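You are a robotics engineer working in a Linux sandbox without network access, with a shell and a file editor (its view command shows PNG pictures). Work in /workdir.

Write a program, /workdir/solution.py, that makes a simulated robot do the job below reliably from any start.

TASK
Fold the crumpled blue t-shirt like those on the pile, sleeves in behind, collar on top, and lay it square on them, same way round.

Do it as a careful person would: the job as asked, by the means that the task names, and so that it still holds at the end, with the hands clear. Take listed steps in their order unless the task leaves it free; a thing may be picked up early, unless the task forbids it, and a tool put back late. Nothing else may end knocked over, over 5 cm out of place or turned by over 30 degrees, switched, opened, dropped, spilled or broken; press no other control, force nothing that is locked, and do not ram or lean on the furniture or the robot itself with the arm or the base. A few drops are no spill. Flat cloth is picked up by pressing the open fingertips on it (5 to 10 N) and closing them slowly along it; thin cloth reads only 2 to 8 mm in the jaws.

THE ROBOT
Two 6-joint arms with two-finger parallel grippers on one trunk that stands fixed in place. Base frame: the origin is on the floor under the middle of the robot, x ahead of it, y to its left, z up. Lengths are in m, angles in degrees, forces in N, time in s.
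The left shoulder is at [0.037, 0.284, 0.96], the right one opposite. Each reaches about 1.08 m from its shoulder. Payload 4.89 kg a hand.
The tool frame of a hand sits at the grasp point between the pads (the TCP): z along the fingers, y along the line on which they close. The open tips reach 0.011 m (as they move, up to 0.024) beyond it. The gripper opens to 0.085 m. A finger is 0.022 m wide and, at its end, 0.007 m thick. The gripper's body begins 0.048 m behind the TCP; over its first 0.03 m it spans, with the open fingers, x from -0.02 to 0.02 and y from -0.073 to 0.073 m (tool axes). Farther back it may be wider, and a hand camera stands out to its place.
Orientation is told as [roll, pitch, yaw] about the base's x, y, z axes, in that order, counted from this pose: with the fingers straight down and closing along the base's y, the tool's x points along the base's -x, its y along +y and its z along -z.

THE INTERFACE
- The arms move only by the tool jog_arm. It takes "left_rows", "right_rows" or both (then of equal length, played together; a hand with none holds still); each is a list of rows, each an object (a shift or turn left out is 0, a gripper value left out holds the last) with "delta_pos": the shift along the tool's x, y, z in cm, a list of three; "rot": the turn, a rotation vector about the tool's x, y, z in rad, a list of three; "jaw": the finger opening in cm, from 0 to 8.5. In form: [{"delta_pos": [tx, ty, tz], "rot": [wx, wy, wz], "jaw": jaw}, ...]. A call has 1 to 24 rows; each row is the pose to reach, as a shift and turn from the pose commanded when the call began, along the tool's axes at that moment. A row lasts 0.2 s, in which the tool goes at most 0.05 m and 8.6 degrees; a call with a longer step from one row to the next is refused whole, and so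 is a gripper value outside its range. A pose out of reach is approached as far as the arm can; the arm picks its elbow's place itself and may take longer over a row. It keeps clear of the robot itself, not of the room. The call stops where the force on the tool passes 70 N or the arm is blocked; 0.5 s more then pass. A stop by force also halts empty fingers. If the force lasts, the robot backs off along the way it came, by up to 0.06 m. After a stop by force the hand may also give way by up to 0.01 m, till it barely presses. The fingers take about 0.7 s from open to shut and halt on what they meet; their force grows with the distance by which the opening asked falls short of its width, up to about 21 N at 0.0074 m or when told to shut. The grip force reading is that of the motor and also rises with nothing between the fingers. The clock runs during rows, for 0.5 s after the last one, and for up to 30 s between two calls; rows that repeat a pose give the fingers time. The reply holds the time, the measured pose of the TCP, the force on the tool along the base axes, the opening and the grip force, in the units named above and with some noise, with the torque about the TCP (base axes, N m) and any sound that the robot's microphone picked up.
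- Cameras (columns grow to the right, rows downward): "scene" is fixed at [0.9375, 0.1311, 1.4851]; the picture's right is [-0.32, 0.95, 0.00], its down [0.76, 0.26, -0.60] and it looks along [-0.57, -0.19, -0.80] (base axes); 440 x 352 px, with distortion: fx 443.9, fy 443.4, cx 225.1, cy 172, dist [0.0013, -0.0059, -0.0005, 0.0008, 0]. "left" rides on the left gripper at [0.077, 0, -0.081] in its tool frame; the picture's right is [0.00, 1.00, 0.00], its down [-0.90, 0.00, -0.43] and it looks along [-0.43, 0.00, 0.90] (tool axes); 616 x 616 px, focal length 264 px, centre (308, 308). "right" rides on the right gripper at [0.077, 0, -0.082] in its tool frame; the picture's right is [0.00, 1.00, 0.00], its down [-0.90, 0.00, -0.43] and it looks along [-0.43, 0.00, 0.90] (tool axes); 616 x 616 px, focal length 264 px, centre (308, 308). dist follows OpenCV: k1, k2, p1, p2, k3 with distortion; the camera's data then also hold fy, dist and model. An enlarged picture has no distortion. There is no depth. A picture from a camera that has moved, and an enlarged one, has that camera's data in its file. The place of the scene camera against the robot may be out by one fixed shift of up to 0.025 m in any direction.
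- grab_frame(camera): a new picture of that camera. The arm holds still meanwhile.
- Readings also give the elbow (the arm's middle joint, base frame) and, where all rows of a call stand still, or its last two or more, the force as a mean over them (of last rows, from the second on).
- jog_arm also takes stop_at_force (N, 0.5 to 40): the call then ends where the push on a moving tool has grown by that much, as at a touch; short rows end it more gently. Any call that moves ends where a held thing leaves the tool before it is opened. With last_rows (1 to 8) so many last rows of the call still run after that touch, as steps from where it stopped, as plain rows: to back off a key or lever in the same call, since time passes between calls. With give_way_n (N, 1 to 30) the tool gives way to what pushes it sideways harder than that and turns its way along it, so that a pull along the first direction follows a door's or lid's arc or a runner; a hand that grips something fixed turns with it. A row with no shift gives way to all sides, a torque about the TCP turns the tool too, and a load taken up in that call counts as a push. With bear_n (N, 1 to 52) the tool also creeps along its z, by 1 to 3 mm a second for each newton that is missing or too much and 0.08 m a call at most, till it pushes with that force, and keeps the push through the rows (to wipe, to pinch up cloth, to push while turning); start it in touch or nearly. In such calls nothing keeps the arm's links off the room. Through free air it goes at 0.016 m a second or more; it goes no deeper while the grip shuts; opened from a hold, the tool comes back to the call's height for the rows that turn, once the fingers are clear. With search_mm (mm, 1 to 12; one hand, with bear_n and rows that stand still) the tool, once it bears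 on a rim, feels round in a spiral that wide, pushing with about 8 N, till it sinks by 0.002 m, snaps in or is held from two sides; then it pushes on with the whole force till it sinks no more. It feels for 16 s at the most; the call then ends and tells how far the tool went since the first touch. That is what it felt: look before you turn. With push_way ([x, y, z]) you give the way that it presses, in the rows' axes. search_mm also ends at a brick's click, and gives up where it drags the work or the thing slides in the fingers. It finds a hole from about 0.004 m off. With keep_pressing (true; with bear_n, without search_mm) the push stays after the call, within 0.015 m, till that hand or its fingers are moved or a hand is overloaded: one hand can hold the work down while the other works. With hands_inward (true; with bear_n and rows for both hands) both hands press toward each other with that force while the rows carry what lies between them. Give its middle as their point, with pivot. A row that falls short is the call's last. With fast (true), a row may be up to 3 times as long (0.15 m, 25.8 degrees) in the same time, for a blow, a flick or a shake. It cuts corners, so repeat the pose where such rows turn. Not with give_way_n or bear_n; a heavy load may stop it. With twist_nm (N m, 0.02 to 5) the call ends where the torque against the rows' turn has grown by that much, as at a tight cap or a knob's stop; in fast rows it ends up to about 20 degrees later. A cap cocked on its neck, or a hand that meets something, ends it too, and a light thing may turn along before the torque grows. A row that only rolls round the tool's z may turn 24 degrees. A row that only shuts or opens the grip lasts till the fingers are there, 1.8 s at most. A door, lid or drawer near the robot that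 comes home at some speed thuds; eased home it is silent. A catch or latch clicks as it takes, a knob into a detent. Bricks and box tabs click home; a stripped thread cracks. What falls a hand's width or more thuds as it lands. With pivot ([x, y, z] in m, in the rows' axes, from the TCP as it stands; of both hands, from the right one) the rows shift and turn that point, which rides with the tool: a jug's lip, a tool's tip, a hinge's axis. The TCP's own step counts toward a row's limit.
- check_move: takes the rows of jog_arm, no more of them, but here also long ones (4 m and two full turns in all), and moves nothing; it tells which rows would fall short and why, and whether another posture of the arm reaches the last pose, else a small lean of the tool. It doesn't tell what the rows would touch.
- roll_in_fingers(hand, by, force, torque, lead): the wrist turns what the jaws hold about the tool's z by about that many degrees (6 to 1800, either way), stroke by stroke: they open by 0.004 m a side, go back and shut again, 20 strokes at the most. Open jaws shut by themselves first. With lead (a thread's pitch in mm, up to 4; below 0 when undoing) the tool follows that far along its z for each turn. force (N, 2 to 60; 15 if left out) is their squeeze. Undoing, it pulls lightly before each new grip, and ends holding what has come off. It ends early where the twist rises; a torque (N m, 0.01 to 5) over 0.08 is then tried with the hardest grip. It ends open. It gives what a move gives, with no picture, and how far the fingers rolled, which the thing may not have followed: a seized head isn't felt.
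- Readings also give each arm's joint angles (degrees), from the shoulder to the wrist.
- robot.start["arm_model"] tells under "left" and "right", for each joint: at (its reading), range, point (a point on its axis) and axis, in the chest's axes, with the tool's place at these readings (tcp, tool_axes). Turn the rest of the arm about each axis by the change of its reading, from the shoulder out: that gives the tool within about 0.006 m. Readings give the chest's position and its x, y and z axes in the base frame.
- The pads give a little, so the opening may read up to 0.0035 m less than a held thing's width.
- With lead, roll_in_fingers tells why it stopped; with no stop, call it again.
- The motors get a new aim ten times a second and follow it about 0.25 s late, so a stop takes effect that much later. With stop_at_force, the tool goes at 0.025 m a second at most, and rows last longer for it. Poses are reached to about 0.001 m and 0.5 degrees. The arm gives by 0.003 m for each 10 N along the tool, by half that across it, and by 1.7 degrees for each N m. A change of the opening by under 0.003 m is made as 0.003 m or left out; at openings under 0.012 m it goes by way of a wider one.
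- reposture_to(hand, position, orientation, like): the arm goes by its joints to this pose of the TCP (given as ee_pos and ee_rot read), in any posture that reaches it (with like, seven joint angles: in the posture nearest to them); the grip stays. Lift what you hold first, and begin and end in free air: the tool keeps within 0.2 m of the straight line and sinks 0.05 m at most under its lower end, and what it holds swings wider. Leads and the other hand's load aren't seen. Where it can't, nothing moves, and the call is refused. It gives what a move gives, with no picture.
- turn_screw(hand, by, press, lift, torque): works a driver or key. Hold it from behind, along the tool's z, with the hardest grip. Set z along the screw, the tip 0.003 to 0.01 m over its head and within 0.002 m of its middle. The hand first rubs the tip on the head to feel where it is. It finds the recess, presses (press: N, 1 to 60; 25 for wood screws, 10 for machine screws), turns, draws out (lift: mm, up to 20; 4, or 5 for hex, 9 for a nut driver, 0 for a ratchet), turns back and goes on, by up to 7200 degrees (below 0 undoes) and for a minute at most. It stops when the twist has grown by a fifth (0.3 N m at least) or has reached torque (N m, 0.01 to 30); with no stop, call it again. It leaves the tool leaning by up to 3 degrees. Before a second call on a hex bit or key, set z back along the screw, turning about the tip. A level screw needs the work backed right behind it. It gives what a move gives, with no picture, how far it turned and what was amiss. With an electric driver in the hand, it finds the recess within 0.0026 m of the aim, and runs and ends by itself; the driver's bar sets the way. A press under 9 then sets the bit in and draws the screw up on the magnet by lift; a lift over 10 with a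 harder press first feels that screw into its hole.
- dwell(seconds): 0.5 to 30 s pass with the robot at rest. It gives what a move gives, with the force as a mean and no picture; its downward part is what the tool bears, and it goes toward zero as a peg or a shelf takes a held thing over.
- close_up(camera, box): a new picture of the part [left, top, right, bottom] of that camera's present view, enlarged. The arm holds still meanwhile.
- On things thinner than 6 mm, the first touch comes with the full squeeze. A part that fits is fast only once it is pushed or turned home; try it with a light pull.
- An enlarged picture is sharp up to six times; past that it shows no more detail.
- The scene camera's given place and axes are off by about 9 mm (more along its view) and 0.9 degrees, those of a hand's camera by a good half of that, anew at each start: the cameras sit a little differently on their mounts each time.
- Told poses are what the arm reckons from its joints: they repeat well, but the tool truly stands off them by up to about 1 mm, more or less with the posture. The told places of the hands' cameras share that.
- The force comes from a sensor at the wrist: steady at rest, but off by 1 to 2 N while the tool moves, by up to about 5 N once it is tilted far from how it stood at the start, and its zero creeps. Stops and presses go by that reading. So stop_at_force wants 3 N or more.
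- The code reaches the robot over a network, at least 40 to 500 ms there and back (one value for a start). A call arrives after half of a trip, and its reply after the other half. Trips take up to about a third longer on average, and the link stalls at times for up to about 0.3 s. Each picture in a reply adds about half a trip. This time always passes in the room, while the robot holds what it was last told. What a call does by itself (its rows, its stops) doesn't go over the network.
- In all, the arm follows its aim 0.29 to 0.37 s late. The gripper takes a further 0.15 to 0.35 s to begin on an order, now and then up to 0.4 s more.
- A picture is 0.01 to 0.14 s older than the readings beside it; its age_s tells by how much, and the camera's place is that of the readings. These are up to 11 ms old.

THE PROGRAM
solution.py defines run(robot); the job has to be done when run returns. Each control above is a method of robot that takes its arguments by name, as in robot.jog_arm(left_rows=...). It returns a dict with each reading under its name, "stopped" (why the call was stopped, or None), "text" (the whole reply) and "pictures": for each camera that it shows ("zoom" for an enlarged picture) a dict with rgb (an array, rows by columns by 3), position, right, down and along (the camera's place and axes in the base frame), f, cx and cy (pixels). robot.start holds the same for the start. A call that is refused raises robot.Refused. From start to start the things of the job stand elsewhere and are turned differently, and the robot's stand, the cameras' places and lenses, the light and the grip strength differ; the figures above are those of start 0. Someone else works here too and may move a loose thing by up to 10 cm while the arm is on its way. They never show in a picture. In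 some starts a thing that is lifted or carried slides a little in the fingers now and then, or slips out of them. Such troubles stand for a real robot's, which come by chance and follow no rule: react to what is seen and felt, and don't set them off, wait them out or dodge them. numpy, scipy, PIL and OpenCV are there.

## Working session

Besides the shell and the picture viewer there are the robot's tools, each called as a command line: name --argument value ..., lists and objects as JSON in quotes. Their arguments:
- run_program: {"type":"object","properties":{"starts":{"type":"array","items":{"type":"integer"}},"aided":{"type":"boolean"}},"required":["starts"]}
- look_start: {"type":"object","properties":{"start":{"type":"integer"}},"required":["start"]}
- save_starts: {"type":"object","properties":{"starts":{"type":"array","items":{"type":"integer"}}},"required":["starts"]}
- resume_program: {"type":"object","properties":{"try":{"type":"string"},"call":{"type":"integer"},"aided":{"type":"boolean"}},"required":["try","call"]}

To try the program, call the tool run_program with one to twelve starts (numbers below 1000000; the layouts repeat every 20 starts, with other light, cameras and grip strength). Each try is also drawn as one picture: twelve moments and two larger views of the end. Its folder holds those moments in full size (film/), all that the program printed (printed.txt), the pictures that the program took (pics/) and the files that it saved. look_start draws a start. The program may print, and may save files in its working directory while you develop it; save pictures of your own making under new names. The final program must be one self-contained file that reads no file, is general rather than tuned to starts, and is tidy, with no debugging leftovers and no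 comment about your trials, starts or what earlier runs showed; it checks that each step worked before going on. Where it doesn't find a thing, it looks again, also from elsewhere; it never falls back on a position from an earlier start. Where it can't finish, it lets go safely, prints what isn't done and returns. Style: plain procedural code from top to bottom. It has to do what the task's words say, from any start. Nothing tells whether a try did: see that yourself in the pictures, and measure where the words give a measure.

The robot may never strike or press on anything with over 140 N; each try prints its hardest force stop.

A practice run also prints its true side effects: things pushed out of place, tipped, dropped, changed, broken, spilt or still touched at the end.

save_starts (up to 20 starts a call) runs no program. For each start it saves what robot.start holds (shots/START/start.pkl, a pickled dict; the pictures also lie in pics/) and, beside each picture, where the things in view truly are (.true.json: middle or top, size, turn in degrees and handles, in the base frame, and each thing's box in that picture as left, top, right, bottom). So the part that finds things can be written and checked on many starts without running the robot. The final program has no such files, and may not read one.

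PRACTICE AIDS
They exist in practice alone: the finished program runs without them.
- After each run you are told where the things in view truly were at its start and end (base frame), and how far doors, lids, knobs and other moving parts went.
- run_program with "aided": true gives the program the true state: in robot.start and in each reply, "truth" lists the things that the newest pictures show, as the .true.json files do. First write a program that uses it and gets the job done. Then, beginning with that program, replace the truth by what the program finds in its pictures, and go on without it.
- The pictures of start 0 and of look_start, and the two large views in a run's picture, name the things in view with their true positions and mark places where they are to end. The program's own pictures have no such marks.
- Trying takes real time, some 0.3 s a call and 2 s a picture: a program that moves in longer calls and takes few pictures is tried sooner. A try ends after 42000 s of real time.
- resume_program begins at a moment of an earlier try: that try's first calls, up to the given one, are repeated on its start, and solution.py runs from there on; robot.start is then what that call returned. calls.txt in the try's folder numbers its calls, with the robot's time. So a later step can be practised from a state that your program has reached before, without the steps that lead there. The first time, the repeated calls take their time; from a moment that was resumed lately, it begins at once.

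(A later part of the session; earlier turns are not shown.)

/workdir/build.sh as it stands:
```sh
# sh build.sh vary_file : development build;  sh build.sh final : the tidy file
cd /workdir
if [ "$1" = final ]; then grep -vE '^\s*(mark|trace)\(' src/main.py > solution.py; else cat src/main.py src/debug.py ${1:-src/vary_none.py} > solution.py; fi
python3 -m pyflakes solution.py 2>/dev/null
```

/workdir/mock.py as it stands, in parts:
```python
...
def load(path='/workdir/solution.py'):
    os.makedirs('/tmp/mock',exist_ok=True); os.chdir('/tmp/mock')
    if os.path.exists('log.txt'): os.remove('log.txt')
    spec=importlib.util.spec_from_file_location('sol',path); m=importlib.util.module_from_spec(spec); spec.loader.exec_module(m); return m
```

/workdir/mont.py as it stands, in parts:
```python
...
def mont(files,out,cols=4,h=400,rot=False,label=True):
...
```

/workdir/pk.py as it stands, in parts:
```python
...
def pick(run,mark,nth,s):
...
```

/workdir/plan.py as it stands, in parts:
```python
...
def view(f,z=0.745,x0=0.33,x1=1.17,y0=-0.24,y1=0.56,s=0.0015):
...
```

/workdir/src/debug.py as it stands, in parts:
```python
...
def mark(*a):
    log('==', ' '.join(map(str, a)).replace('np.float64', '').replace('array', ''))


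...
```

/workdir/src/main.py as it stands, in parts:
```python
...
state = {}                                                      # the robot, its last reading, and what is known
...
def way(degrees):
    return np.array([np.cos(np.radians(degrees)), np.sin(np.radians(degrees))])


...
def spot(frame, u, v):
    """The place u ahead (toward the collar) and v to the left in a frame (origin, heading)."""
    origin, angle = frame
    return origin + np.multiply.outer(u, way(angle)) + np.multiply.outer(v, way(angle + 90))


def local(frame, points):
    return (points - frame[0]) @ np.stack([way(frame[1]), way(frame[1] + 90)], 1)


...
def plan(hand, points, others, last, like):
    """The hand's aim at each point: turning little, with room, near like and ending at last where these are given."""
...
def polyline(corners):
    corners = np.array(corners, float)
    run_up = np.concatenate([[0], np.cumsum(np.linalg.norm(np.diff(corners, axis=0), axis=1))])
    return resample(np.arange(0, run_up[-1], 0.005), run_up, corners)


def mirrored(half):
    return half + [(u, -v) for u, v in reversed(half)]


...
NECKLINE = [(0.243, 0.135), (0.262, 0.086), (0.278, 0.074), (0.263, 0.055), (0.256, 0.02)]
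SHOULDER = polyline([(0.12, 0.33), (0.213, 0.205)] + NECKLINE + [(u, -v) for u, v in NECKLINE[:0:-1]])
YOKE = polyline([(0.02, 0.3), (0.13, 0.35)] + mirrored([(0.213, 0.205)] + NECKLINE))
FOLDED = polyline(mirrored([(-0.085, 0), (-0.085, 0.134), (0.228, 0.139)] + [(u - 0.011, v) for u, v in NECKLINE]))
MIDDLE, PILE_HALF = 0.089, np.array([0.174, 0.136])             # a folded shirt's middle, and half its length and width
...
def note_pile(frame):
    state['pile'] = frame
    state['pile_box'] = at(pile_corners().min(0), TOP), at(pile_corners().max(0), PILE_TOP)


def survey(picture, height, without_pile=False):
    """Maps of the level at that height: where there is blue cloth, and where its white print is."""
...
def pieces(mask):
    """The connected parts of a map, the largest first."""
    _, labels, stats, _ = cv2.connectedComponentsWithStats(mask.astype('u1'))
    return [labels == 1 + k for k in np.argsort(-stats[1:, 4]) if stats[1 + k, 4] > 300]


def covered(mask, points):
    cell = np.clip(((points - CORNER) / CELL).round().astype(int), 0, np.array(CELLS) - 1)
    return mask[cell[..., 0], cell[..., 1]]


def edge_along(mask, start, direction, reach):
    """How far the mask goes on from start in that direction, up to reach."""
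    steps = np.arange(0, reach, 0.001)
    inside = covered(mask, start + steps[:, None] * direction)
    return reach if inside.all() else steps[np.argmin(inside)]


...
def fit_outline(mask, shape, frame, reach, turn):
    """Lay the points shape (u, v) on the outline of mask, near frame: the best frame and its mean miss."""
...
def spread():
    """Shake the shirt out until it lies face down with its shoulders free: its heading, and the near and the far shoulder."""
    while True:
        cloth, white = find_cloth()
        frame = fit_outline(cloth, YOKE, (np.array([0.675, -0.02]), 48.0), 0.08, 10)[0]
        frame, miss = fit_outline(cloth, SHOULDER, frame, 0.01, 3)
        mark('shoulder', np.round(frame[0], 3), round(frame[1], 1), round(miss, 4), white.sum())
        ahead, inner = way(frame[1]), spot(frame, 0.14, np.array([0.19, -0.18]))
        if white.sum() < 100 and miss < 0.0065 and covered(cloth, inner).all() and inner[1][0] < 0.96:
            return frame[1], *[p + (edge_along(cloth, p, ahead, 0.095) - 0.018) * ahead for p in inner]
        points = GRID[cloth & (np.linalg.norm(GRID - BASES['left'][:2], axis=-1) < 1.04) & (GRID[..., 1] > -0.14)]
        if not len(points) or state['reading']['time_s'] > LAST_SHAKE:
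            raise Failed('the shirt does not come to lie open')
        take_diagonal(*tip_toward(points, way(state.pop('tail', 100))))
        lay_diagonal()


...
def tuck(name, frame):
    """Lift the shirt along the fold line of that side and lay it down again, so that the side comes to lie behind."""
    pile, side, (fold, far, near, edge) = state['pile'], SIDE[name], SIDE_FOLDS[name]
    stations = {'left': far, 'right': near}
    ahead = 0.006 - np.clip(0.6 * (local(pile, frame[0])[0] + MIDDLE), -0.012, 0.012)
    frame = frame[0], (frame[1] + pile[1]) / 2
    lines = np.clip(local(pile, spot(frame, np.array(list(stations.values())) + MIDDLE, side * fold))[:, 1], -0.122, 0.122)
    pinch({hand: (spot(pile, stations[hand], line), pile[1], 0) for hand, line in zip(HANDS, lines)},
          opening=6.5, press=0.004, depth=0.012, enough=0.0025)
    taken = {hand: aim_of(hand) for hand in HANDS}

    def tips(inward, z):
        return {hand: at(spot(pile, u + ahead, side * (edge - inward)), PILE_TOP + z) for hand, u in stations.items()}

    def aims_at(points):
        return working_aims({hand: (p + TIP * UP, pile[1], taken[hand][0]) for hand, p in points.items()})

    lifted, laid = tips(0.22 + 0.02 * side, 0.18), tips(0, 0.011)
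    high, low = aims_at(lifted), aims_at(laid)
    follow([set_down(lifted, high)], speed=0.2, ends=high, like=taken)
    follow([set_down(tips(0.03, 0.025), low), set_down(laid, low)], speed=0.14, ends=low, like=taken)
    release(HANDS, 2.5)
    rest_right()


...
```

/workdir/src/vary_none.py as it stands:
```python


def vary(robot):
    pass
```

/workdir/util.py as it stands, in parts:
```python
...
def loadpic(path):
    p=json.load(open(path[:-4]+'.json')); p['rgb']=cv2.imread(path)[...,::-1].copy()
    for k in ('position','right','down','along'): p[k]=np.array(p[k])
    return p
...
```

View /workdir/v/a.jpg

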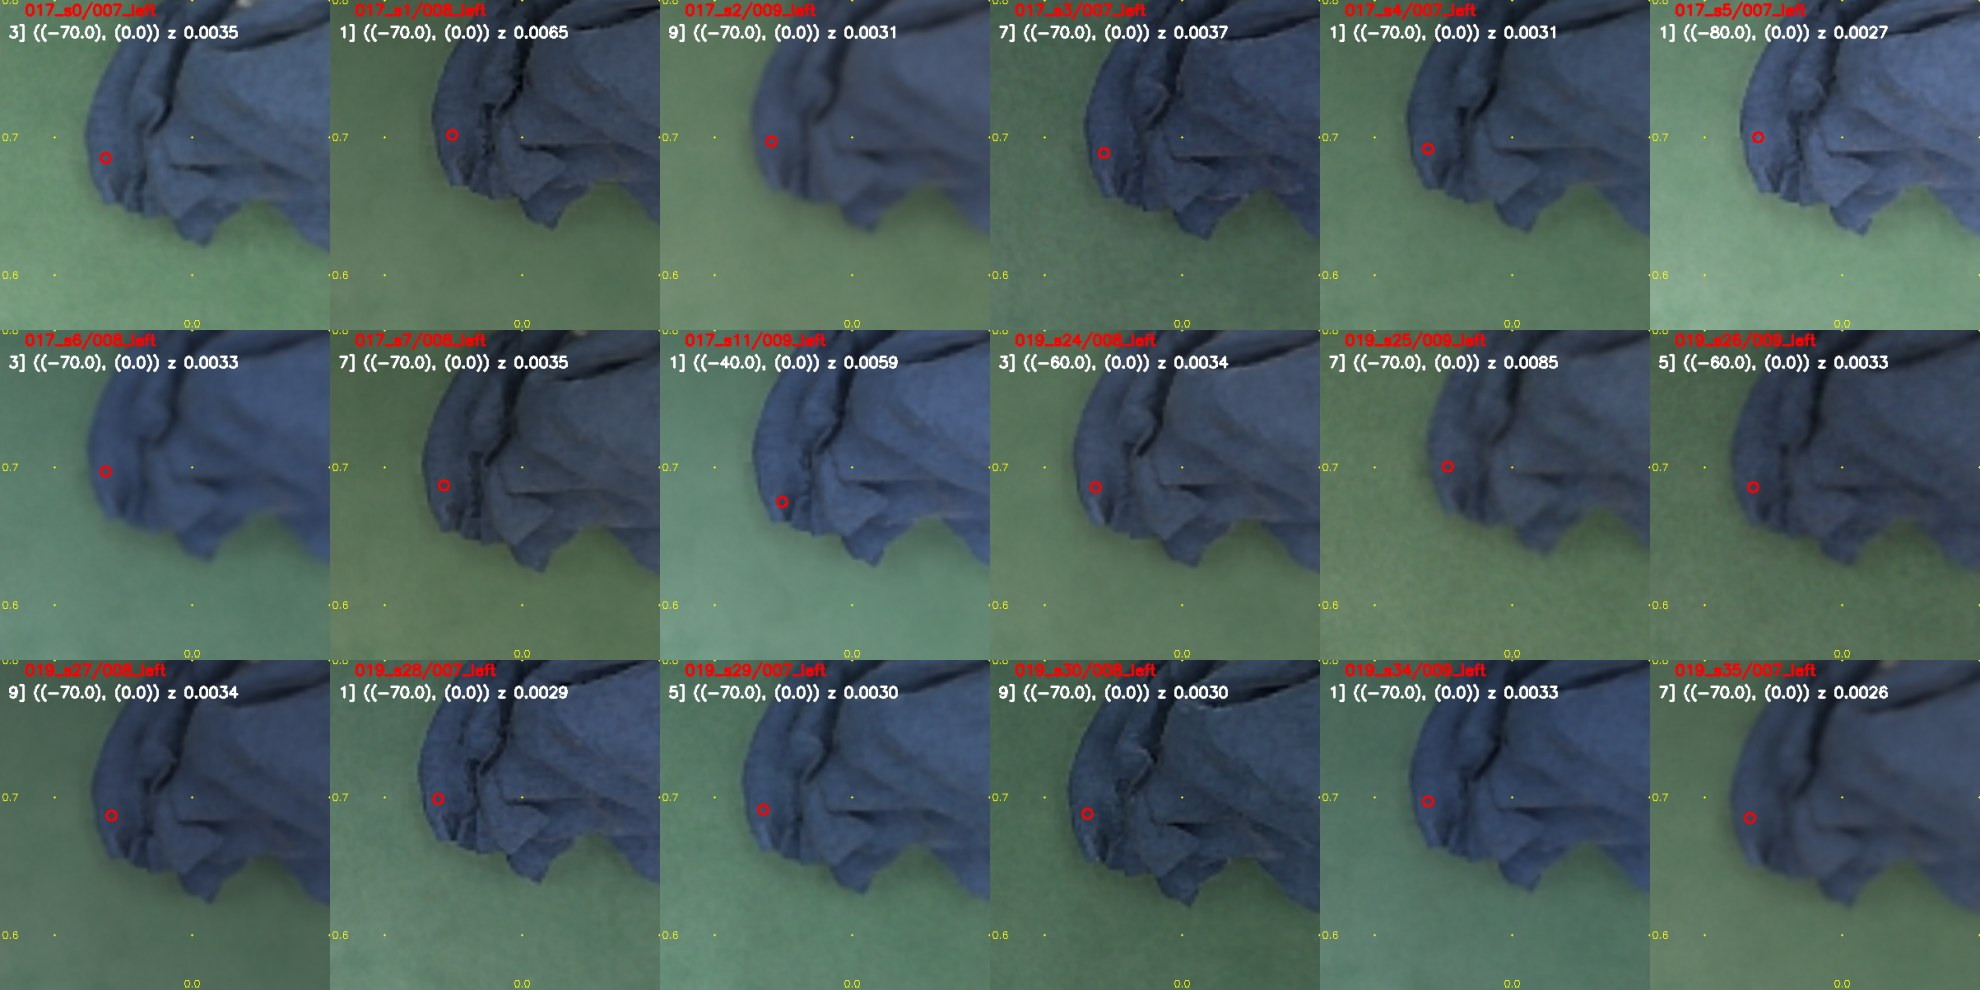

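```bash
cd /workdir && cat t25.py; sed -n 1,60p mock.py
```

```text
import mock,numpy as np,util,pk,re,os
P={s:(pk.pick('017','edge',0,s),[l for l in open(f'runs/017_start{s}/log.txt') if l.startswith('== pile')][-1]) for s in (0,1,2,3,4,5,6,7,11)}
pics={s:util.loadpic(P[s][0]) for s in P}
m=mock.load()
for s in P:
    v=[float(x) for x in re.findall(r'-?[\d.]+',P[s][1])][:3]
    m.note_pile((np.array(v[:2]),v[2]))
    for z in (0.005,0.015):
        pts=m.local(m.state['pile'],m.GRID[m.pieces(m.survey(pics[s],m.PILE_TOP+z)[0])[0]])
        print(s,z,np.round(pts.min(0),3),np.round(pts.max(0),3),end=' | ')
    print()
"""Kinematic stand-in for the robot: checks row limits, reach and clearances, draws flat polygons."""
import numpy as np, cv2, pickle, sys, os, importlib.util, time
from scipy.spatial.transform import Rotation as Rot
import kin
def aimof(f):
    y=np.arctan2(f[1,1],f[0,1])-np.pi/2
    return '(%d,%d)'%(round((np.degrees(y)+180)%360-180),round(np.degrees(np.arctan2(f[0,2]*np.cos(y)+f[1,2]*np.sin(y),-f[2,2]))))
class Refused(Exception): pass
class Mock:
    Refused=Refused
    def __init__(s,i=0,scene=None,verbose=True):
        s.start=pickle.load(open(f'/workdir/shots/{i}/start.pkl','rb'))
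        s.p={h:np.array(s.start[h+'_ee_pos']) for h in ('left','right')}
        s.R={h:kin.rpy(*s.start[h+'_ee_rot']) for h in s.p}
        s.w={h:0.085 for h in s.p}; s.t=0; s.n=0; s.scene=scene; s.verbose=verbose; s.truth=None; s.j={}; s.cpu=time.process_time(); s.think=0
    def reply(s,stopped=None):
        r={'stopped':stopped,'text':'','time_s':round(s.t,1),'pictures':{}}
        for h in s.p:
            r[h+'_ee_pos']=s.p[h].round(4).tolist()
            r[h+'_ee_rot']=Rot.from_matrix(s.R[h]@kin.DOWN).as_euler('xyz',degrees=True).round(1).tolist()
            r[h+'_force']=[0,0,0]; r[h+'_gripper_width']=s.w[h]; r[h+'_gripper_force']=20
        if s.truth: r['truth']=s.truth(s)
        s.cpu=time.process_time()
        return r
    def jog_arm(s,left_rows=None,right_rows=None,fast=False,stop_at_force=None,**kw):
        s.think+=time.process_time()-s.cpu
        s.n+=1; rows={h:r for h,r in (('left',left_rows),('right',right_rows)) if r}
        n={len(r) for r in rows.values()}; assert len(n)==1; n=n.pop(); assert 1<=n<=24
        if stop_at_force==3: n=int(n*0.55+0.5)
        lost=None
        if getattr(s,'slip',None):
            import inspect
            names=[f.function for f in inspect.stack()]
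            if s.slip[0] in names and 'pinch' not in names and 'find_front' not in names:
                s.sn=getattr(s,'sn',0)+1
                if s.sn>=int(s.slip[1]) and s.w[s.slip[2]]<0.01: lost=s.slip[2]; n=max(1,n//2); s.slip=None
        p0,R0=dict(s.p),dict(s.R); worst={}; k=3 if fast else 1
        def w(name,v,i):
            if name not in worst or v<worst[name][0]: worst[name]=(v,i)
        for i in range(n):
            for h,r in rows.items():
                p=p0[h]+R0[h]@np.array(r[i].get('delta_pos',[0,0,0]))/100; R=R0[h]@Rot.from_rotvec(r[i].get('rot',[0,0,0])).as_matrix()
                if np.linalg.norm(p-s.p[h])>0.05*k or np.degrees(Rot.from_matrix(R@s.R[h].T).magnitude())>8.6*k: raise Refused(f'row {i} too far')
                s.p[h],s.R[h]=p,R
                if 'jaw' in r[i]: assert 0<=r[i]['jaw']<=8.5; s.w[h]=max(0.0045,r[i]['jaw']/100)
            K={h:kin.ik(h,s.p[h],s.R[h]) for h in s.p}
            for h in rows:
                q=K[h]
                if q is None: w(h+' inner',-1,i); continue
                w(h+' reach',0.816-q['L']+0.012,i)
                if 'caps' not in q: continue
                w(h+' panel',kin.panel(q),i); w(h+' table',kin.table(q)+0.01,i)
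                w(h+' stand',kin.boxdist(q['caps'][2:6],np.array([-0.2,-0.6,0]),np.array([0.17,0.6,0.8]))-0.02,i)
                w(h+' sing',(q['sing']-0.2)/4,i); w(h+' j7',(175-abs(q['j'][6]))/300,i); w(h+' j4',(164-q['j'][3])/300,i)
                if h in s.j: w(h+' jump',(45*k-abs(q['j']-s.j[h]).max())/300,i)
                s.j[h]=q['j']
            if all(q and 'caps' in q for q in K.values()): w('arms',kin.armdist(K['left'],K['right'])-0.01,i)
        s.t+=0.2*n+0.9+(1.2 if n==1 else 0)+(0.8 if stop_at_force else 0)
        bad={a:(round(float(v),3),i) for a,(v,i) in worst.items() if v<0.014}
        if s.verbose or bad: print(s.n,'t=%.0f'%s.t,n,*[f'{h[0]}{s.p[h].round(2)}{aimof(s.R[h])}' for h in rows],'BAD '+str(bad) if bad else '')
```

```bash
cd /workdir && for d in runs/017_start{0,1,2,3,4,5,6,7,11} runs/019_start{24,25,26,27,28,29,30,31}; do echo -n "${d#runs/} "; grep '== shape' $d/log.txt | tail -3 | sed 's/== shape//' | tr -d '[]() ' | tr '\n' '|'; echo; done
```

```text
017_start0 74,-305,100,173,-188,186,-188,-260,0.802|30,-261,142,153,-132,148,-203,-198,0.831|117,-151,133,145,-157,109,-190,-123,0.828|
017_start1 50,-322,61,242,-188,197,-190,-260,0.805|33,-258,145,144,-177,147,-190,-189,0.816|130,-145,146,137,-182,130,-190,-133,0.818|
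017_start2 107,-279,51,246,-190,189,-186,-271,0.798|104,-228,137,159,-173,138,-185,-217,0.814|146,-139,138,136,-182,117,-184,-126,0.828|
017_start3 70,-296,114,149,-173,185,-188,-279,0.809|69,-259,143,144,-160,147,-191,-242,0.824|149,-131,134,132,-161,136,-189,-139,0.83|
017_start4 102,-304,63,235,-174,182,-180,-280,0.799|104,-256,153,154,-161,140,-180,-230,0.81|156,-141,143,141,-161,119,-172,-134,0.824|
017_start5 69,-324,75,233,-178,189,-181,-253,0.801|64,-270,164,150,-169,141,-185,-191,0.814|155,-151,162,136,-159,129,-171,-138,0.818|
017_start6 70,-297,54,239,-187,182,-185,-257,0.8|84,-231,145,154,-169,142,-178,-205,0.815|145,-141,144,139,-166,131,-186,-135,0.818|
017_start7 88,-286,76,228,-178,192,-177,-266,0.798|88,-240,161,154,-170,141,-172,-216,0.815|156,-140,161,141,-169,130,-176,-138,0.818|
017_start11 99,-276,119,165,-185,189,-189,-266,0.8|98,-220,145,150,-171,137,-193,-211,0.812|138,-142,136,142,-163,129,-184,-125,0.827|
019_start24 84,-294,75,213,-178,180,-191,-270,0.817|71,-267,136,147,-183,136,-203,-237,0.822|159,-136,125,126,-176,129,-196,-130,0.826|
019_start25 104,-251,83,215,-181,192,-187,-259,0.809|35,-260,145,143,-186,134,-196,-208,0.822|156,-130,134,139,-187,121,-184,-127,0.831|
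019_start26 114,-275,56,240,-178,188,-179,-273,0.797|123,-218,161,154,-161,145,-169,-217,0.821|154,-142,152,143,-157,133,-167,-142,0.824|
019_start27 107,-303,87,228,-184,185,-187,-261,0.807|75,-258,158,146,-192,140,-217,-207,0.812|157,-131,151,138,-184,131,-209,-127,0.829|
019_start28 64,-311,54,255,-187,187,-179,-261,0.798|51,-269,150,150,-176,141,-185,-208,0.816|144,-149,145,136,-174,126,-185,-130,0.824|
019_start29 55,-326,138,145,-177,185,-180,-274,0.797|51,-275,153,140,-162,144,-170,-225,0.811|143,-141,152,114,-172,116,-165,-143,0.825|
019_start30 63,-330,68,234,-179,189,-188,-269,0.796|73,-286,161,153,-173,145,-173,-230,0.81|160,-144,151,140,-172,118,-181,-144,0.819|
019_start31 52,-330,62,246,-187,189,-182,-266,0.794|42,-275,156,155,-173,144,-187,-204,0.811|144,-146,151,141,-180,123,-177,-136,0.817|
```

```bash
cd /workdir && cat > t30.py <<'E'
import mock,numpy as np,util,pk,re,glob,cv2,plan,mont,os
C=[('017',s,1) for s in (0,1,2,3,4,5,6,7,11)]+[('019',s,1) for s in (24,25,26,27,28,29,30,35)]+[('019',31,2),('019',32,2),('019',32,3),('019',34,2),('019',34,3),('019',33,6),('017',10,2),('017',10,3)]
C+=[('016',s,1) for s in range(12,24)]
F={c:pk.pick(c[0],'shoulder',c[2],c[1]) for c in C}
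F={c:f for c,f in F.items() if f}
pics={c:util.loadpic(f) for c,f in F.items()}
ims={c:plan.view(f,0.746,0.40,1.06,-0.2,0.46,s=0.0016) for c,f in F.items()}
m=mock.load()
m.note_pile((np.array([0.7,0.6]),0.))
for c in F:
    cloth,white=m.survey(pics[c],m.TOP+0.006,True); cloth=m.pieces(cloth)[0]; white&=cloth
    frame=m.fit_outline(cloth,m.YOKE,(np.array([0.675,-0.02]),48.0),0.08,10)[0]
    frame,miss=m.fit_outline(cloth,m.SHOULDER,frame,0.01,3)
    ahead,inner=m.way(frame[1]),m.spot(frame,0.14,np.array([0.19,-0.18]))
    e=[m.edge_along(cloth,p,ahead,0.095) for p in inner]
    old=inner[1]+(e[1]-0.018)*ahead
    p=m.spot(frame,0.142,-0.135); d=m.way(frame[1]-30); e2=m.edge_along(cloth,p,d,0.105); new=p+(e2-0.018)*d
    print(c,'%.4f'%miss,white.sum(),np.round(e,3),round(e2,3),np.round(m.local(frame,old),3),np.round(m.local(frame,new),3))
    px=lambda p:(int((0.46-p[1])/0.0016),int((1.06-p[0])/0.0016))
    for q in m.spot(frame,*m.SHOULDER.T): cv2.circle(ims[c],px(q),1,(0,255,0),-1)
    cv2.circle(ims[c],px(old),5,(0,0,255),2); cv2.circle(ims[c],px(new),5,(255,255,0),2); cv2.circle(ims[c],px(inner[0]+(e[0]-0.018)*ahead),5,(0,0,255),2)
os.chdir('/workdir'); mont.mont(list(ims.values())[:30],'v/a.jpg',6,330)
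E
python3 -W ignore t30.py
```

```text
('017', 0, 1) 0.0031 0 [0.075 0.082] 0.093 [ 0.204 -0.18 ] [ 0.207 -0.172]
('017', 1, 1) 0.0033 0 [0.072 0.018] 0.052 [ 0.14 -0.18] [ 0.171 -0.152]
('017', 2, 1) 0.0030 0 [0.076 0.069] 0.082 [ 0.191 -0.18 ] [ 0.197 -0.167]
('017', 3, 1) 0.0049 0 [0.072 0.061] 0.073 [ 0.183 -0.18 ] [ 0.19  -0.162]
('017', 4, 1) 0.0027 0 [0.076 0.086] 0.097 [ 0.208 -0.18 ] [ 0.21  -0.174]
('017', 5, 1) 0.0034 0 [0.076 0.084] 0.095 [ 0.206 -0.18 ] [ 0.209 -0.174]
('017', 6, 1) 0.0030 0 [0.074 0.089] 0.098 [ 0.211 -0.18 ] [ 0.211 -0.175]
('017', 7, 1) 0.0035 0 [0.077 0.082] 0.092 [ 0.204 -0.18 ] [ 0.206 -0.172]
('017', 11, 1) 0.0026 0 [0.08  0.048] 0.07 [ 0.17 -0.18] [ 0.187 -0.161]
('019', 24, 1) 0.0053 0 [0.065 0.057] 0.069 [ 0.179 -0.18 ] [ 0.186 -0.161]
('019', 25, 1) 0.0050 0 [0.074 0.05 ] 0.065 [ 0.172 -0.18 ] [ 0.183 -0.159]
('019', 26, 1) 0.0033 0 [0.072 0.089] 0.097 [ 0.211 -0.18 ] [ 0.21  -0.175]
('019', 27, 1) 0.0053 0 [0.078 0.06 ] 0.072 [ 0.182 -0.18 ] [ 0.189 -0.162]
('019', 28, 1) 0.0031 0 [0.077 0.095] 0.104 [ 0.217 -0.18 ] [ 0.216 -0.178]
('019', 29, 1) 0.0021 0 [0.081 0.08 ] 0.09 [ 0.202 -0.18 ] [ 0.204 -0.171]
('019', 30, 1) 0.0033 1 [0.078 0.081] 0.091 [ 0.203 -0.18 ] [ 0.205 -0.171]
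('019', 35, 1) 0.0062 0 [0.064 0.087] 0.097 [ 0.209 -0.18 ] [ 0.21  -0.175]
('019', 31, 2) 0.0026 0 [0.08  0.088] 0.097 [ 0.21 -0.18] [ 0.21  -0.174]
('019', 32, 2) 0.0032 712 [0.077 0.089] 0.098 [ 0.211 -0.18 ] [ 0.211 -0.175]
('019', 32, 3) 0.0028 0 [0.078 0.093] 0.101 [ 0.215 -0.18 ] [ 0.214 -0.176]
('019', 34, 2) 0.0024 1509 [0.078 0.092] 0.102 [ 0.214 -0.18 ] [ 0.215 -0.177]
('019', 34, 3) 0.0042 0 [0.074 0.095] 0.105 [ 0.217 -0.18 ] [ 0.217 -0.179]
('019', 33, 6) 0.0024 422 [0.078 0.056] 0.073 [ 0.178 -0.18 ] [ 0.19  -0.162]
('017', 10, 2) 0.0030 677 [0.077 0.094] 0.104 [ 0.216 -0.18 ] [ 0.216 -0.178]
('017', 10, 3) 0.0029 0 [0.077 0.09 ] 0.099 [ 0.212 -0.18 ] [ 0.212 -0.175]
('016', 12, 1) 0.0101 208 [0.08 0.  ] 0.0 [ 0.122 -0.18 ] [ 0.126 -0.126]
('016', 13, 1) 0.0080 0 [0.074 0.   ] 0.0 [ 0.122 -0.18 ] [ 0.126 -0.126]
('016', 14, 1) 0.0151 0 [0.095 0.095] 0.105 [ 0.217 -0.18 ] [ 0.217 -0.179]
('016', 15, 1) 0.0140 783 [0.095 0.   ] 0.105 [ 0.122 -0.18 ] [ 0.217 -0.179]
('016', 16, 1) 0.0102 0 [0.077 0.   ] 0.105 [ 0.122 -0.18 ] [ 0.217 -0.179]
('016', 17, 1) 0.0108 0 [0.086 0.08 ] 0.09 [ 0.202 -0.18 ] [ 0.204 -0.171]
('016', 19, 1) 0.0033 615 [0.077 0.086] 0.096 [ 0.208 -0.18 ] [ 0.21  -0.174]
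('016', 20, 1) 0.0130 181 [0.    0.095] 0.105 [ 0.217 -0.18 ] [ 0.217 -0.179]
```

View /workdir/v/a.jpg

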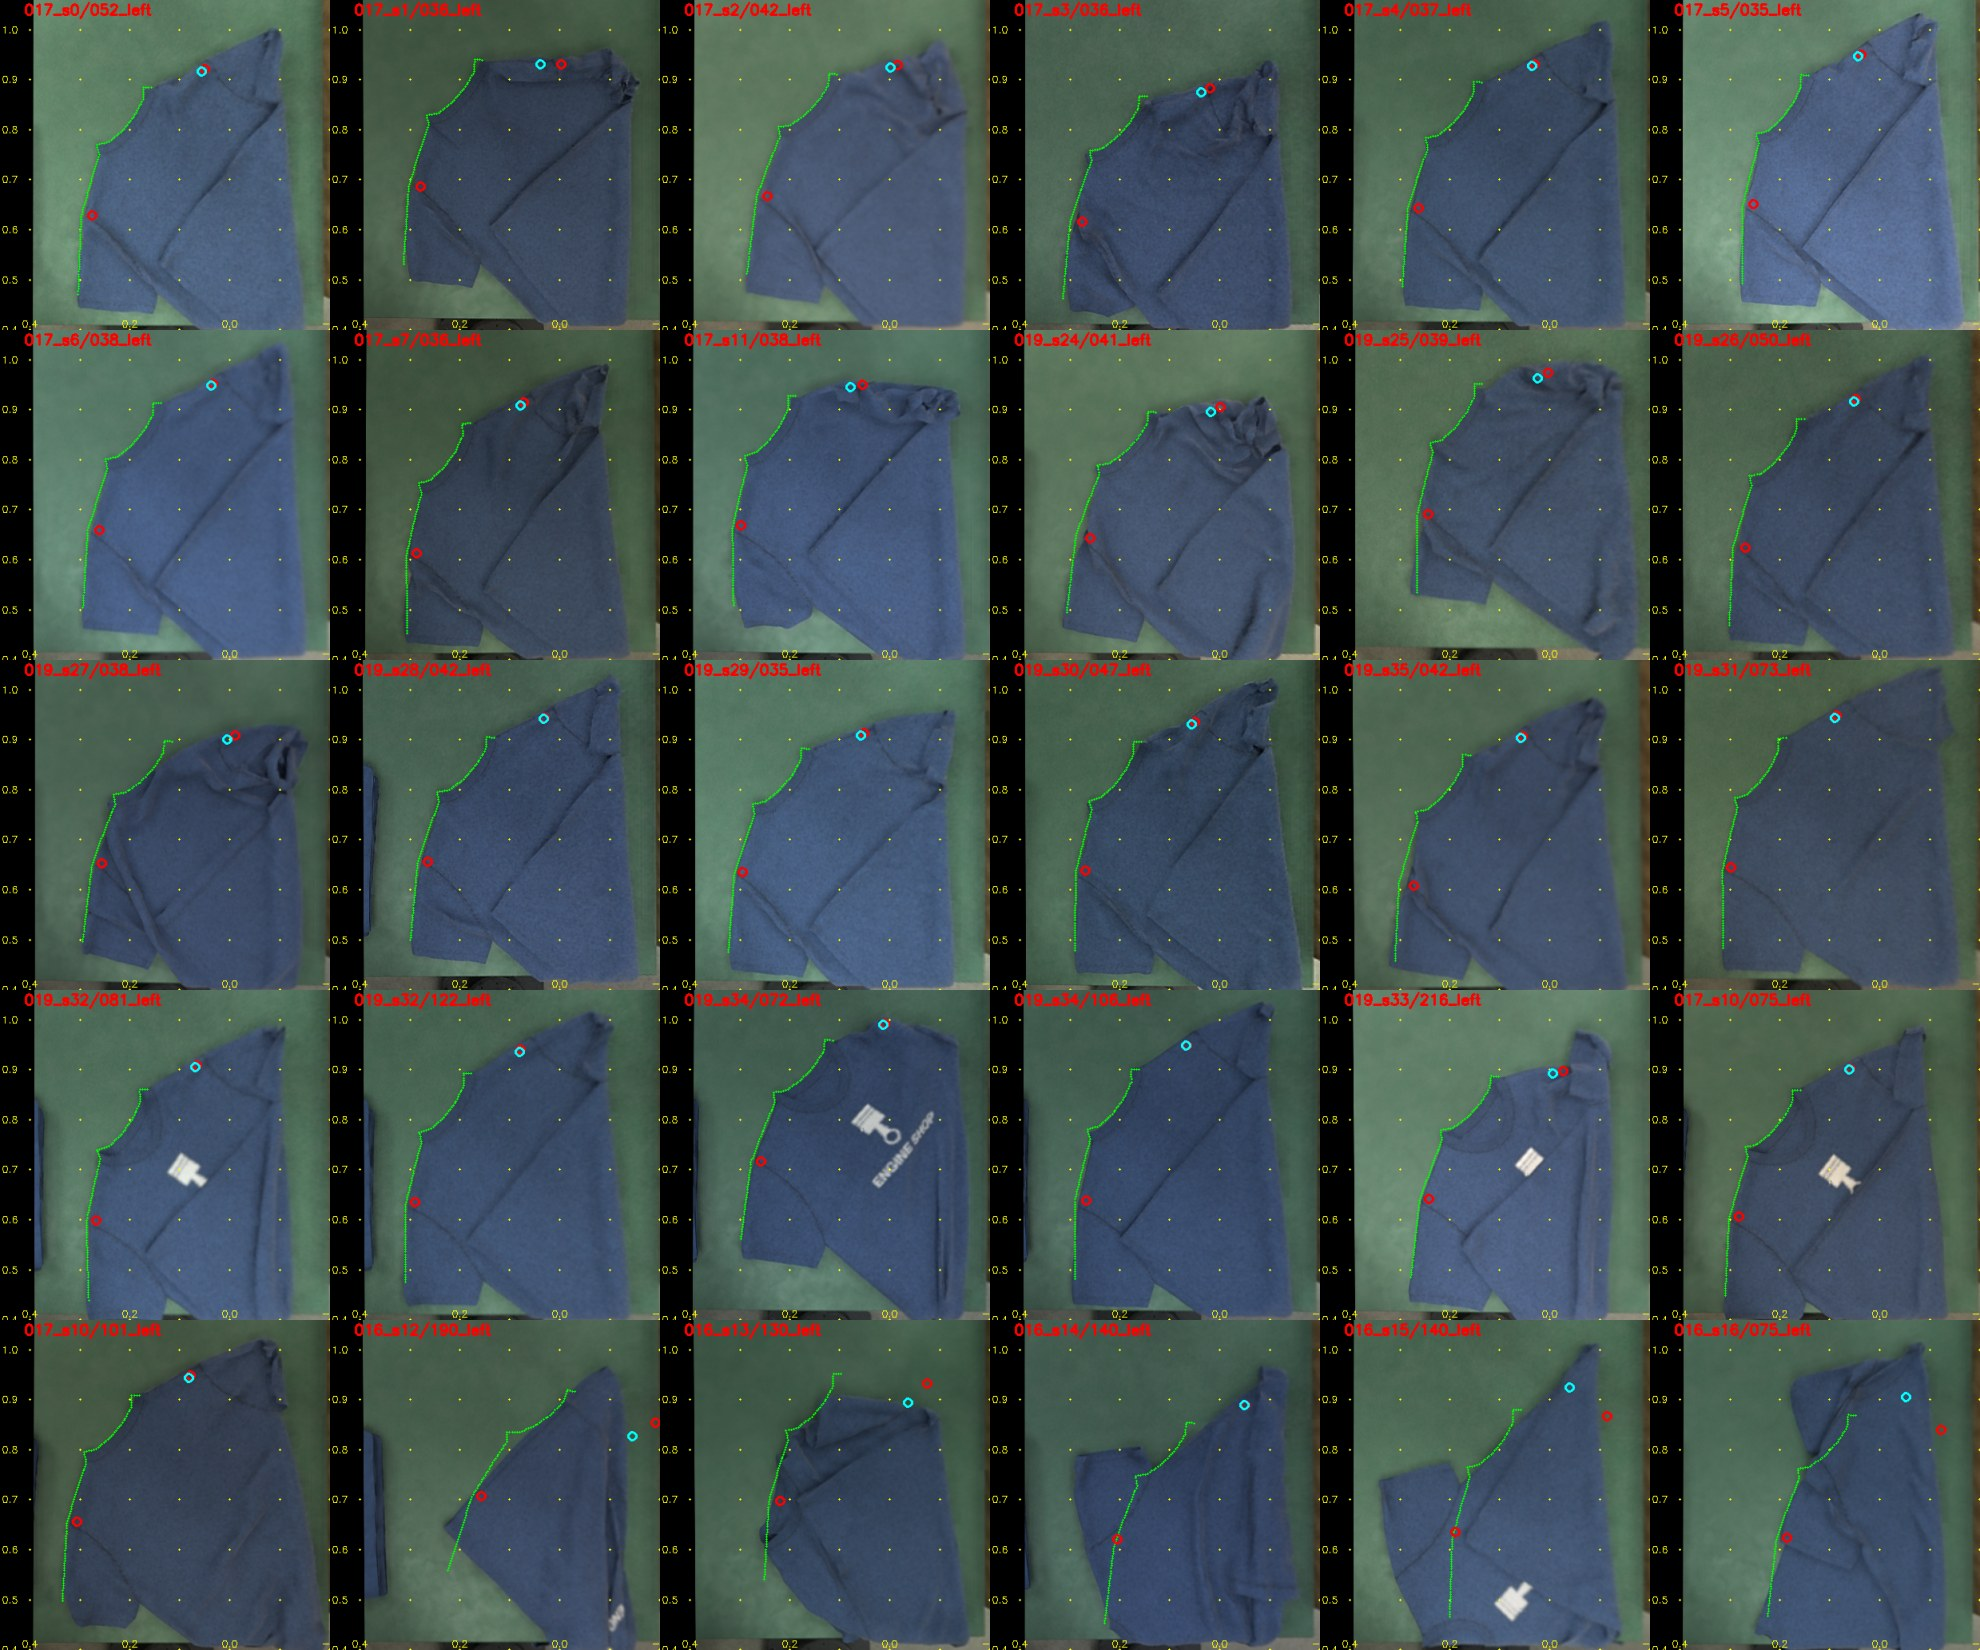

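```bash
cd /workdir && cat > t31.py <<'E'
import mock,numpy as np,util,pk,re,glob,cv2,plan,mont,os
C=[('017',s,1) for s in (0,1,2,3,4,5,6,7,11)]+[('019',s,1) for s in (24,25,26,27,28,29,30,35)]+[('019',31,2),('019',32,1),('019',32,2),('019',32,3),('019',34,2),('019',34,3),('019',33,6),('017',10,2),('017',10,3),('016',13,1),('016',19,1),('017',9,1),('019',35,4)]
F={c:pk.pick(c[0],'shoulder',c[2],c[1]) for c in C}
F={c:f for c,f in F.items() if f}
pics={c:util.loadpic(f) for c,f in F.items()}
m=mock.load()
m.note_pile((np.array([0.7,0.6]),0.))
BOTH=m.polyline([(0.12,0.33)]+m.mirrored([(0.213,0.205)]+m.NECKLINE))
for c in F:
    cloth,white=m.survey(pics[c],m.TOP+0.006,True); cloth=m.pieces(cloth)[0]; white&=cloth
    f0,m0=m.fit_outline(cloth,m.YOKE,(np.array([0.675,-0.02]),48.0),0.08,10)
    f1,m1=m.fit_outline(cloth,m.SHOULDER,f0,0.01,3)
    f2,m2=m.fit_outline(cloth,BOTH,f0,0.01,3)
    print(c,'yoke %.4f shoulder %.4f both %.4f'%(m0,m1,m2),white.sum(),np.round(m.local(f1,m.spot(f2,0.25,0))-(0.25,0),3),round(f2[1]-f1[1],1),'FLAW' if c[1] in (3,24,25,27) else '')
E
python3 -W ignore t31.py
```

```text
('017', 0, 1) yoke 0.0039 shoulder 0.0031 both 0.0033 0 [-0.001 -0.   ] -0.2 
('017', 1, 1) yoke 0.0070 shoulder 0.0033 both 0.0061 0 [-0.  0.] 0.0 
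('017', 2, 1) yoke 0.0048 shoulder 0.0030 both 0.0040 0 [-0.003 -0.001] -0.8 
('017', 3, 1) yoke 0.0080 shoulder 0.0049 both 0.0064 0 [-0.004  0.002] -1.2 FLAW
('017', 4, 1) yoke 0.0039 shoulder 0.0027 both 0.0026 0 [ 0.001 -0.002] 0.0 
('017', 5, 1) yoke 0.0038 shoulder 0.0034 both 0.0033 0 [ 0.    -0.004] -0.4 
('017', 6, 1) yoke 0.0039 shoulder 0.0030 both 0.0030 0 [ 0.001 -0.002] 0.1 
('017', 7, 1) yoke 0.0039 shoulder 0.0035 both 0.0034 0 [0. 0.] -0.3 
('017', 11, 1) yoke 0.0063 shoulder 0.0026 both 0.0044 0 [-0.001  0.002] -0.3 
('019', 24, 1) yoke 0.0056 shoulder 0.0053 both 0.0065 0 [-0.003  0.006] -0.5 FLAW
('019', 25, 1) yoke 0.0067 shoulder 0.0050 both 0.0056 0 [-0.002  0.005] -0.5 FLAW
('019', 26, 1) yoke 0.0033 shoulder 0.0033 both 0.0034 0 [ 0.001 -0.   ] 0.3 
('019', 27, 1) yoke 0.0073 shoulder 0.0053 both 0.0076 0 [-0.003  0.004] -0.1 FLAW
('019', 28, 1) yoke 0.0032 shoulder 0.0031 both 0.0036 0 [ 0.004 -0.001] 1.2 
('019', 29, 1) yoke 0.0044 shoulder 0.0021 both 0.0024 0 [-0.001  0.001] 0.0 
('019', 30, 1) yoke 0.0045 shoulder 0.0033 both 0.0034 1 [-0.001  0.002] 0.0 
('019', 35, 1) yoke 0.0039 shoulder 0.0062 both 0.0055 0 [ 0. -0.] 0.0 
('019', 31, 2) yoke 0.0042 shoulder 0.0026 both 0.0027 0 [ 0.001 -0.002] 0.0 
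('019', 32, 1) yoke 0.0115 shoulder 0.0087 both 0.0093 0 [-0.     0.005] 0.9 
('019', 32, 2) yoke 0.0039 shoulder 0.0032 both 0.0031 712 [ 0.002 -0.001] 0.6 
('019', 32, 3) yoke 0.0042 shoulder 0.0028 both 0.0031 0 [ 0.002 -0.002] 0.3 
('019', 34, 2) yoke 0.0039 shoulder 0.0024 both 0.0027 1509 [0.001 0.001] 0.3 
('019', 34, 3) yoke 0.0053 shoulder 0.0042 both 0.0048 0 [ 0.003 -0.003] 0.7 
('019', 33, 6) yoke 0.0053 shoulder 0.0024 both 0.0038 422 [-0.002  0.005] -0.1 
('017', 10, 2) yoke 0.0037 shoulder 0.0030 both 0.0033 677 [ 0.003 -0.002] 1.0 
('017', 10, 3) yoke 0.0048 shoulder 0.0029 both 0.0030 0 [ 0.002 -0.003] 0.1 
('016', 13, 1) yoke 0.0113 shoulder 0.0080 both 0.0106 0 [0. 0.] 0.0 
('016', 19, 1) yoke 0.0037 shoulder 0.0033 both 0.0032 615 [0.001 0.   ] 0.5 
('017', 9, 1) yoke 0.0106 shoulder 0.0091 both 0.0113 736 [-0.001 -0.001] -0.1 
('019', 35, 4) yoke 0.0119 shoulder 0.0097 both 0.0099 0 [0.001 0.013] 3.0 
```

```bash
cd /workdir && cp src/main.py src/main_019.py && python3 - <<'E'
s=open('src/main.py').read()
def rep(a,b):
    global s
    assert s.count(a)==1,a
    s=s.replace(a,b)
rep("SHOULDER = polyline([(0.12, 0.33), (0.213, 0.205)] + NECKLINE + [(u, -v) for u, v in NECKLINE[:0:-1]])\n",
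    "SHOULDERS = polyline([(0.12, 0.33)] + mirrored([(0.213, 0.205)] + NECKLINE))\n")
rep("""        frame, miss = fit_outline(cloth, SHOULDER, frame, 0.01, 3)
        mark('shoulder', np.round(frame[0], 3), round(frame[1], 1), round(miss, 4), white.sum())
        ahead, inner = way(frame[1]), spot(frame, 0.14, np.array([0.19, -0.18]))
        if white.sum() < 100 and miss < 0.0065 and covered(cloth, inner).all() and inner[1][0] < 0.96:
            return frame[1], *[p + (edge_along(cloth, p, ahead, 0.095) - 0.018) * ahead for p in inner]
""","""        frame, miss = fit_outline(cloth, SHOULDERS, frame, 0.01, 3)
        mark('shoulder', np.round(frame[0], 3), round(frame[1], 1), round(miss, 4), white.sum())
        # The smoother the shoulders lie, the neater the fold; as time runs short, less will do.
        smooth = miss < np.interp(state['reading']['time_s'], (100, 500), (0.005, 0.0075))
        inner, outward = spot(frame, 0.14, np.array([0.19, -0.138])), (way(frame[1]), way(frame[1] - 30))
        if smooth and white.sum() < 100 and covered(cloth, inner).all() and inner[1][0] < 0.93:
            return frame[1], *[p + (edge_along(cloth, p, out, 0.103) - 0.018) * out for p, out in zip(inner, outward)]
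""")
rep("+ MIDDLE), -0.012, 0.012)","+ MIDDLE), -0.012, 0.005)")
open('src/main.py','w').write(s)
E
grep -n SHOULDER src/main.py; sh build.sh; cat fl.sh; sed -n 60,120p mock.py
```

```text
329:SHOULDERS = polyline([(0.12, 0.33)] + mirrored([(0.213, 0.205)] + NECKLINE))
696:        frame, miss = fit_outline(cloth, SHOULDERS, frame, 0.01, 3)
awk '{ if ($0 ~ /BAD/ && $0 ~ /arms.: .0\.0(09|1)/ && $0 !~ /,.*:.*,.*:/) next; if ($0 ~ /tight 0.009/) next; print }' | cut -c1-220
        if s.verbose or bad: print(s.n,'t=%.0f'%s.t,n,*[f'{h[0]}{s.p[h].round(2)}{aimof(s.R[h])}' for h in rows],'BAD '+str(bad) if bad else '')
        if lost: return s.reply(f'What the {lost} hand held has left the tool')
        return s.reply('as much as was asked' if stop_at_force else None)
    def dwell(s,seconds): s.n+=1; s.t+=seconds; return s.reply()
    def picture(s,camera,box=None):
        s.n+=1; s.t+=0.4
        if camera=='scene': return {'pictures':{'scene':s.start['pictures']['scene']},'text':'','stopped':None}
        R=s.R[camera]; pic={'position':s.p[camera]+R@[0.077,0,-0.081],'right':R@[0,1,0],'down':R@[-0.9025,0,-0.4307],'along':R@[-0.4307,0,0.9025],'f':263.7,'cx':308.,'cy':308.}
        if box is not None:
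            z=616/max(box[2]-box[0],box[3]-box[1]); pic.update(f=263.7*z,cx=(308-box[0])*z,cy=(308-box[1])*z)
        u,v=np.meshgrid(np.arange(616),np.arange(616))
        d=pic['along']+((u-pic['cx'])/pic['f'])[...,None]*pic['right']+((v-pic['cy'])/pic['f'])[...,None]*pic['down']
        im=np.zeros((616,616,3),'u1'); im[:]=(150,145,130)
        def paint(poly,z,col):
            t=(z-pic['position'][2])/d[...,2]; P=pic['position'][:2]+d[...,:2]*t[...,None]
            m=np.zeros((1400,1600),'u1'); cv2.fillPoly(m,[((np.array(poly)[:,::-1]+[0.4,0])*1000).astype('i4')],1)
            k=cv2.remap(m,((P[...,1]+0.4)*1000).astype('f4'),(P[...,0]*1000).astype('f4'),cv2.INTER_NEAREST)
            im[(k>0)&(t>0)]=col
        paint([(0.41,-0.2),(1.21,-0.2),(1.21,1),(0.41,1)],0.74,(90,120,97))
        for item in s.scene(s): paint(*item)
        pic['rgb']=im; s.cpu=time.process_time()
        return {'pictures':{'zoom' if box is not None else camera:pic},'text':'','stopped':None}
    def grab_frame(s,camera): return s.picture(camera)
    def close_up(s,camera,box): return s.picture(camera,box)
    def check_move(s,**kw): return {'text':''}
BLUE=(60,78,105)
def load(path='/workdir/solution.py'):
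    os.makedirs('/tmp/mock',exist_ok=True); os.chdir('/tmp/mock')
    if os.path.exists('log.txt'): os.remove('log.txt')
    spec=importlib.util.spec_from_file_location('sol',path); m=importlib.util.module_from_spec(spec); spec.loader.exec_module(m); return m
```

```bash
cd /workdir && python3 -W ignore t1.py 0 0 1 2 3 4 5 6 7 8 9 10 11 | sh fl.sh; python3 -W ignore t1.py 0 12:lay_diagonal:3:left 13:lay_front:2:right 14:lay_cross:2:left 15:tuck:2:right | sh fl.sh
```

```text
1 t=2 3 r[ 0.32 -0.23  1.06](0,0) BAD {'right panel': (0.003, 0)}
The shirt lies folded on the pile.
case 0 None think 11 t 266
The shirt lies folded on the pile.
case 1 None think 11 t 293
The shirt lies folded on the pile.
case 2 None think 10 t 270
The shirt lies folded on the pile.
case 3 None think 10 t 267
The shirt lies folded on the pile.
case 4 None think 10 t 290
The shirt lies folded on the pile.
case 5 None think 10 t 271
The shirt lies folded on the pile.
case 6 None think 10 t 268
The shirt lies folded on the pile.
case 7 None think 10 t 292
1 t=2 3 r[ 0.67 -0.38  1.11](0,0) BAD {'right panel': (-0.001, 0)}
The shirt lies folded on the pile.
case 8 None think 10 t 272
The shirt lies folded on the pile.
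case 9 None think 10 t 270
1 t=2 3 r[ 0.32 -0.22  1.05](0,0) BAD {'right panel': (-0.0, 0)}
The shirt lies folded on the pile.
case 10 None think 10 t 290
The shirt lies folded on the pile.
case 11 None think 9 t 271
Attempt 1 fell short: the cloth slipped out of the fingers.
The shirt lies folded on the pile.
case 12 ['lay_diagonal', '3', 'left'] think 10 t 277
== FAILED the cloth slipped out of the fingers
Attempt 1 fell short: the cloth slipped out of the fingers.
The shirt lies folded on the pile.
case 13 ['lay_front', '2', 'right'] think 15 t 469
== FAILED the cloth slipped out of the fingers
Attempt 1 fell short: the cloth slipped out of the fingers.
The shirt lies folded on the pile.
case 14 ['lay_cross', '2', 'left'] think 16 t 472
== FAILED the cloth slipped out of the fingers
Attempt 1 fell short: the cloth slipped out of the fingers.
The shirt lies folded on the pile.
case 15 ['tuck', '2', 'right'] think 18 t 506
== FAILED the cloth slipped out of the fingers
```

```bash
cd /workdir && sh build.sh final && grep -nE 'mark|trace|truth|open\(|log' solution.py; sed -n 228,300p solution.py; cd /tmp/mock && touch log.txt; cd /workdir && sed -i "s/    m=mock.load()$/    m=mock.load(); open('log.txt','a').close()/" t1.py && python3 -W ignore t1.py 0 24 25 26 27:tuck:2:left | sh fl.sh; awk 'length>135' solution.py
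```

```text
    lost = {hand for hand in state['holding'] if width(hand) < 0.0004 or ('left the tool' in stopped and hand + ' hand' in stopped)}
    state['holding'] -= lost
    if lost:
        raise Failed('the cloth slipped out of the fingers')
    return stopped


def play(poses, jaw=None, **options):
    """Run the hands through poses (hand -> list of (position, axes)), one pose a row."""
    count = len(next(iter(poses.values())))
    for part in np.array_split(range(count), int(np.ceil(count / 24))):
        rows = {}
        for hand, track in poses.items():
            origin, frame = place(hand), axes(hand)
            rows[hand] = [{'delta_pos': (100 * frame.T @ (track[k][0] - origin)).tolist(),
                           'rot': Rotation.from_matrix(frame.T @ track[k][1]).as_rotvec().tolist()} for k in part]
            if jaw is not None:
                rows[hand][0]['jaw'] = jaw
        if jog(rows, **options) and 'stop_at_force' in options:
            return
        if any(np.linalg.norm(place(hand) - track[part[-1]][0]) > 0.015 for hand, track in poses.items()):
            raise Failed('an arm could not follow its path')


def move(paths, speed=0.24, ends=None, like=None, jaw=None, **options):
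    """Move the hands together through their points (hand -> list of positions, equally many), turning them for room."""
    corners = {hand: np.vstack([place(hand), np.array(path, float)]) for hand, path in paths.items()}
    legs = np.max([np.linalg.norm(np.diff(c, axis=0), axis=1) for c in corners.values()], 0)
    cuts = np.ceil(legs / min(0.08, legs.sum() / (9 if ends else 4) + 1e-4) + 1e-6)
    shares = np.concatenate([[0]] + [i + np.arange(1, n + 1) / n for i, n in enumerate(cuts)])
    points = {hand: resample(shares, np.arange(len(c)), c) for hand, c in corners.items()}
    tracks = {}
    for hand, aims in choose_aims({hand: p[1:] for hand, p in points.items()}, ends or {}, like or {}).items():
        aims = np.array([aim_of(hand)] + aims)
        aims[:, 0] = np.degrees(np.unwrap(np.radians(aims[:, 0])))
        tracks[hand] = np.hstack([points[hand], aims])
    if speed > 0.25:
        options['fast'] = True
    steps = np.array([np.diff(track, axis=0) for track in tracks.values()])
    needs = np.maximum(np.linalg.norm(steps[..., :3], axis=-1) / (0.2 * speed),
                       np.linalg.norm(steps[..., 3:], axis=-1) / (14 if speed > 0.25 else 7.5))
    clock = np.concatenate([[0], np.cumsum(needs.max(0) + 1e-6)])
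    ticks = np.linspace(0, clock[-1], int(np.ceil(clock[-1])) + 1)[1:]
    rows = {hand: resample(ticks, clock, track) for hand, track in tracks.items()}
    play({hand: list(zip(r[:, :3], aimed(r[:, 3], r[:, 4]))) for hand, r in rows.items()}, jaw, **options)


def resample(wanted, given, values):
    return np.stack([np.interp(wanted, given, column) for column in values.T], 1)


def follow(stations, **options):
    """Move both hands through stations (each hand -> position)."""
    move({hand: [station[hand] for station in stations] for hand in HANDS}, **options)


def shift(offsets, speed=0.2):
    """Move the hands straight by their offsets, without turning them."""
    count = max(1, int(np.ceil(max(np.linalg.norm(o) for o in offsets.values()) / (0.2 * speed))))
    play({hand: [(place(hand) + np.array(offset) * (i + 1) / count, axes(hand)) for i in range(count)]
          for hand, offset in offsets.items()})


def grip(hands, opening):
    jog({hand: [{'jaw': opening}] for hand in hands})


def width(hand):
    return state['reading'][hand + '_gripper_width']


def rest_right():
    if place('right')[0] > 0.32 or place('right')[1] > -0.1:
The shirt lies folded on the pile.
case 24 None think 11 t 268
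The shirt lies folded on the pile.
case 25 None think 10 t 293
1 t=2 3 r[ 0.54 -0.38  1.02](0,0) BAD {'right panel': (0.001, 0)}
The shirt lies folded on the pile.
case 26 None think 10 t 271
Attempt 1 fell short: the cloth slipped out of the fingers.
The shirt lies folded on the pile.
case 27 ['tuck', '2', 'left'] think 19 t 507
```

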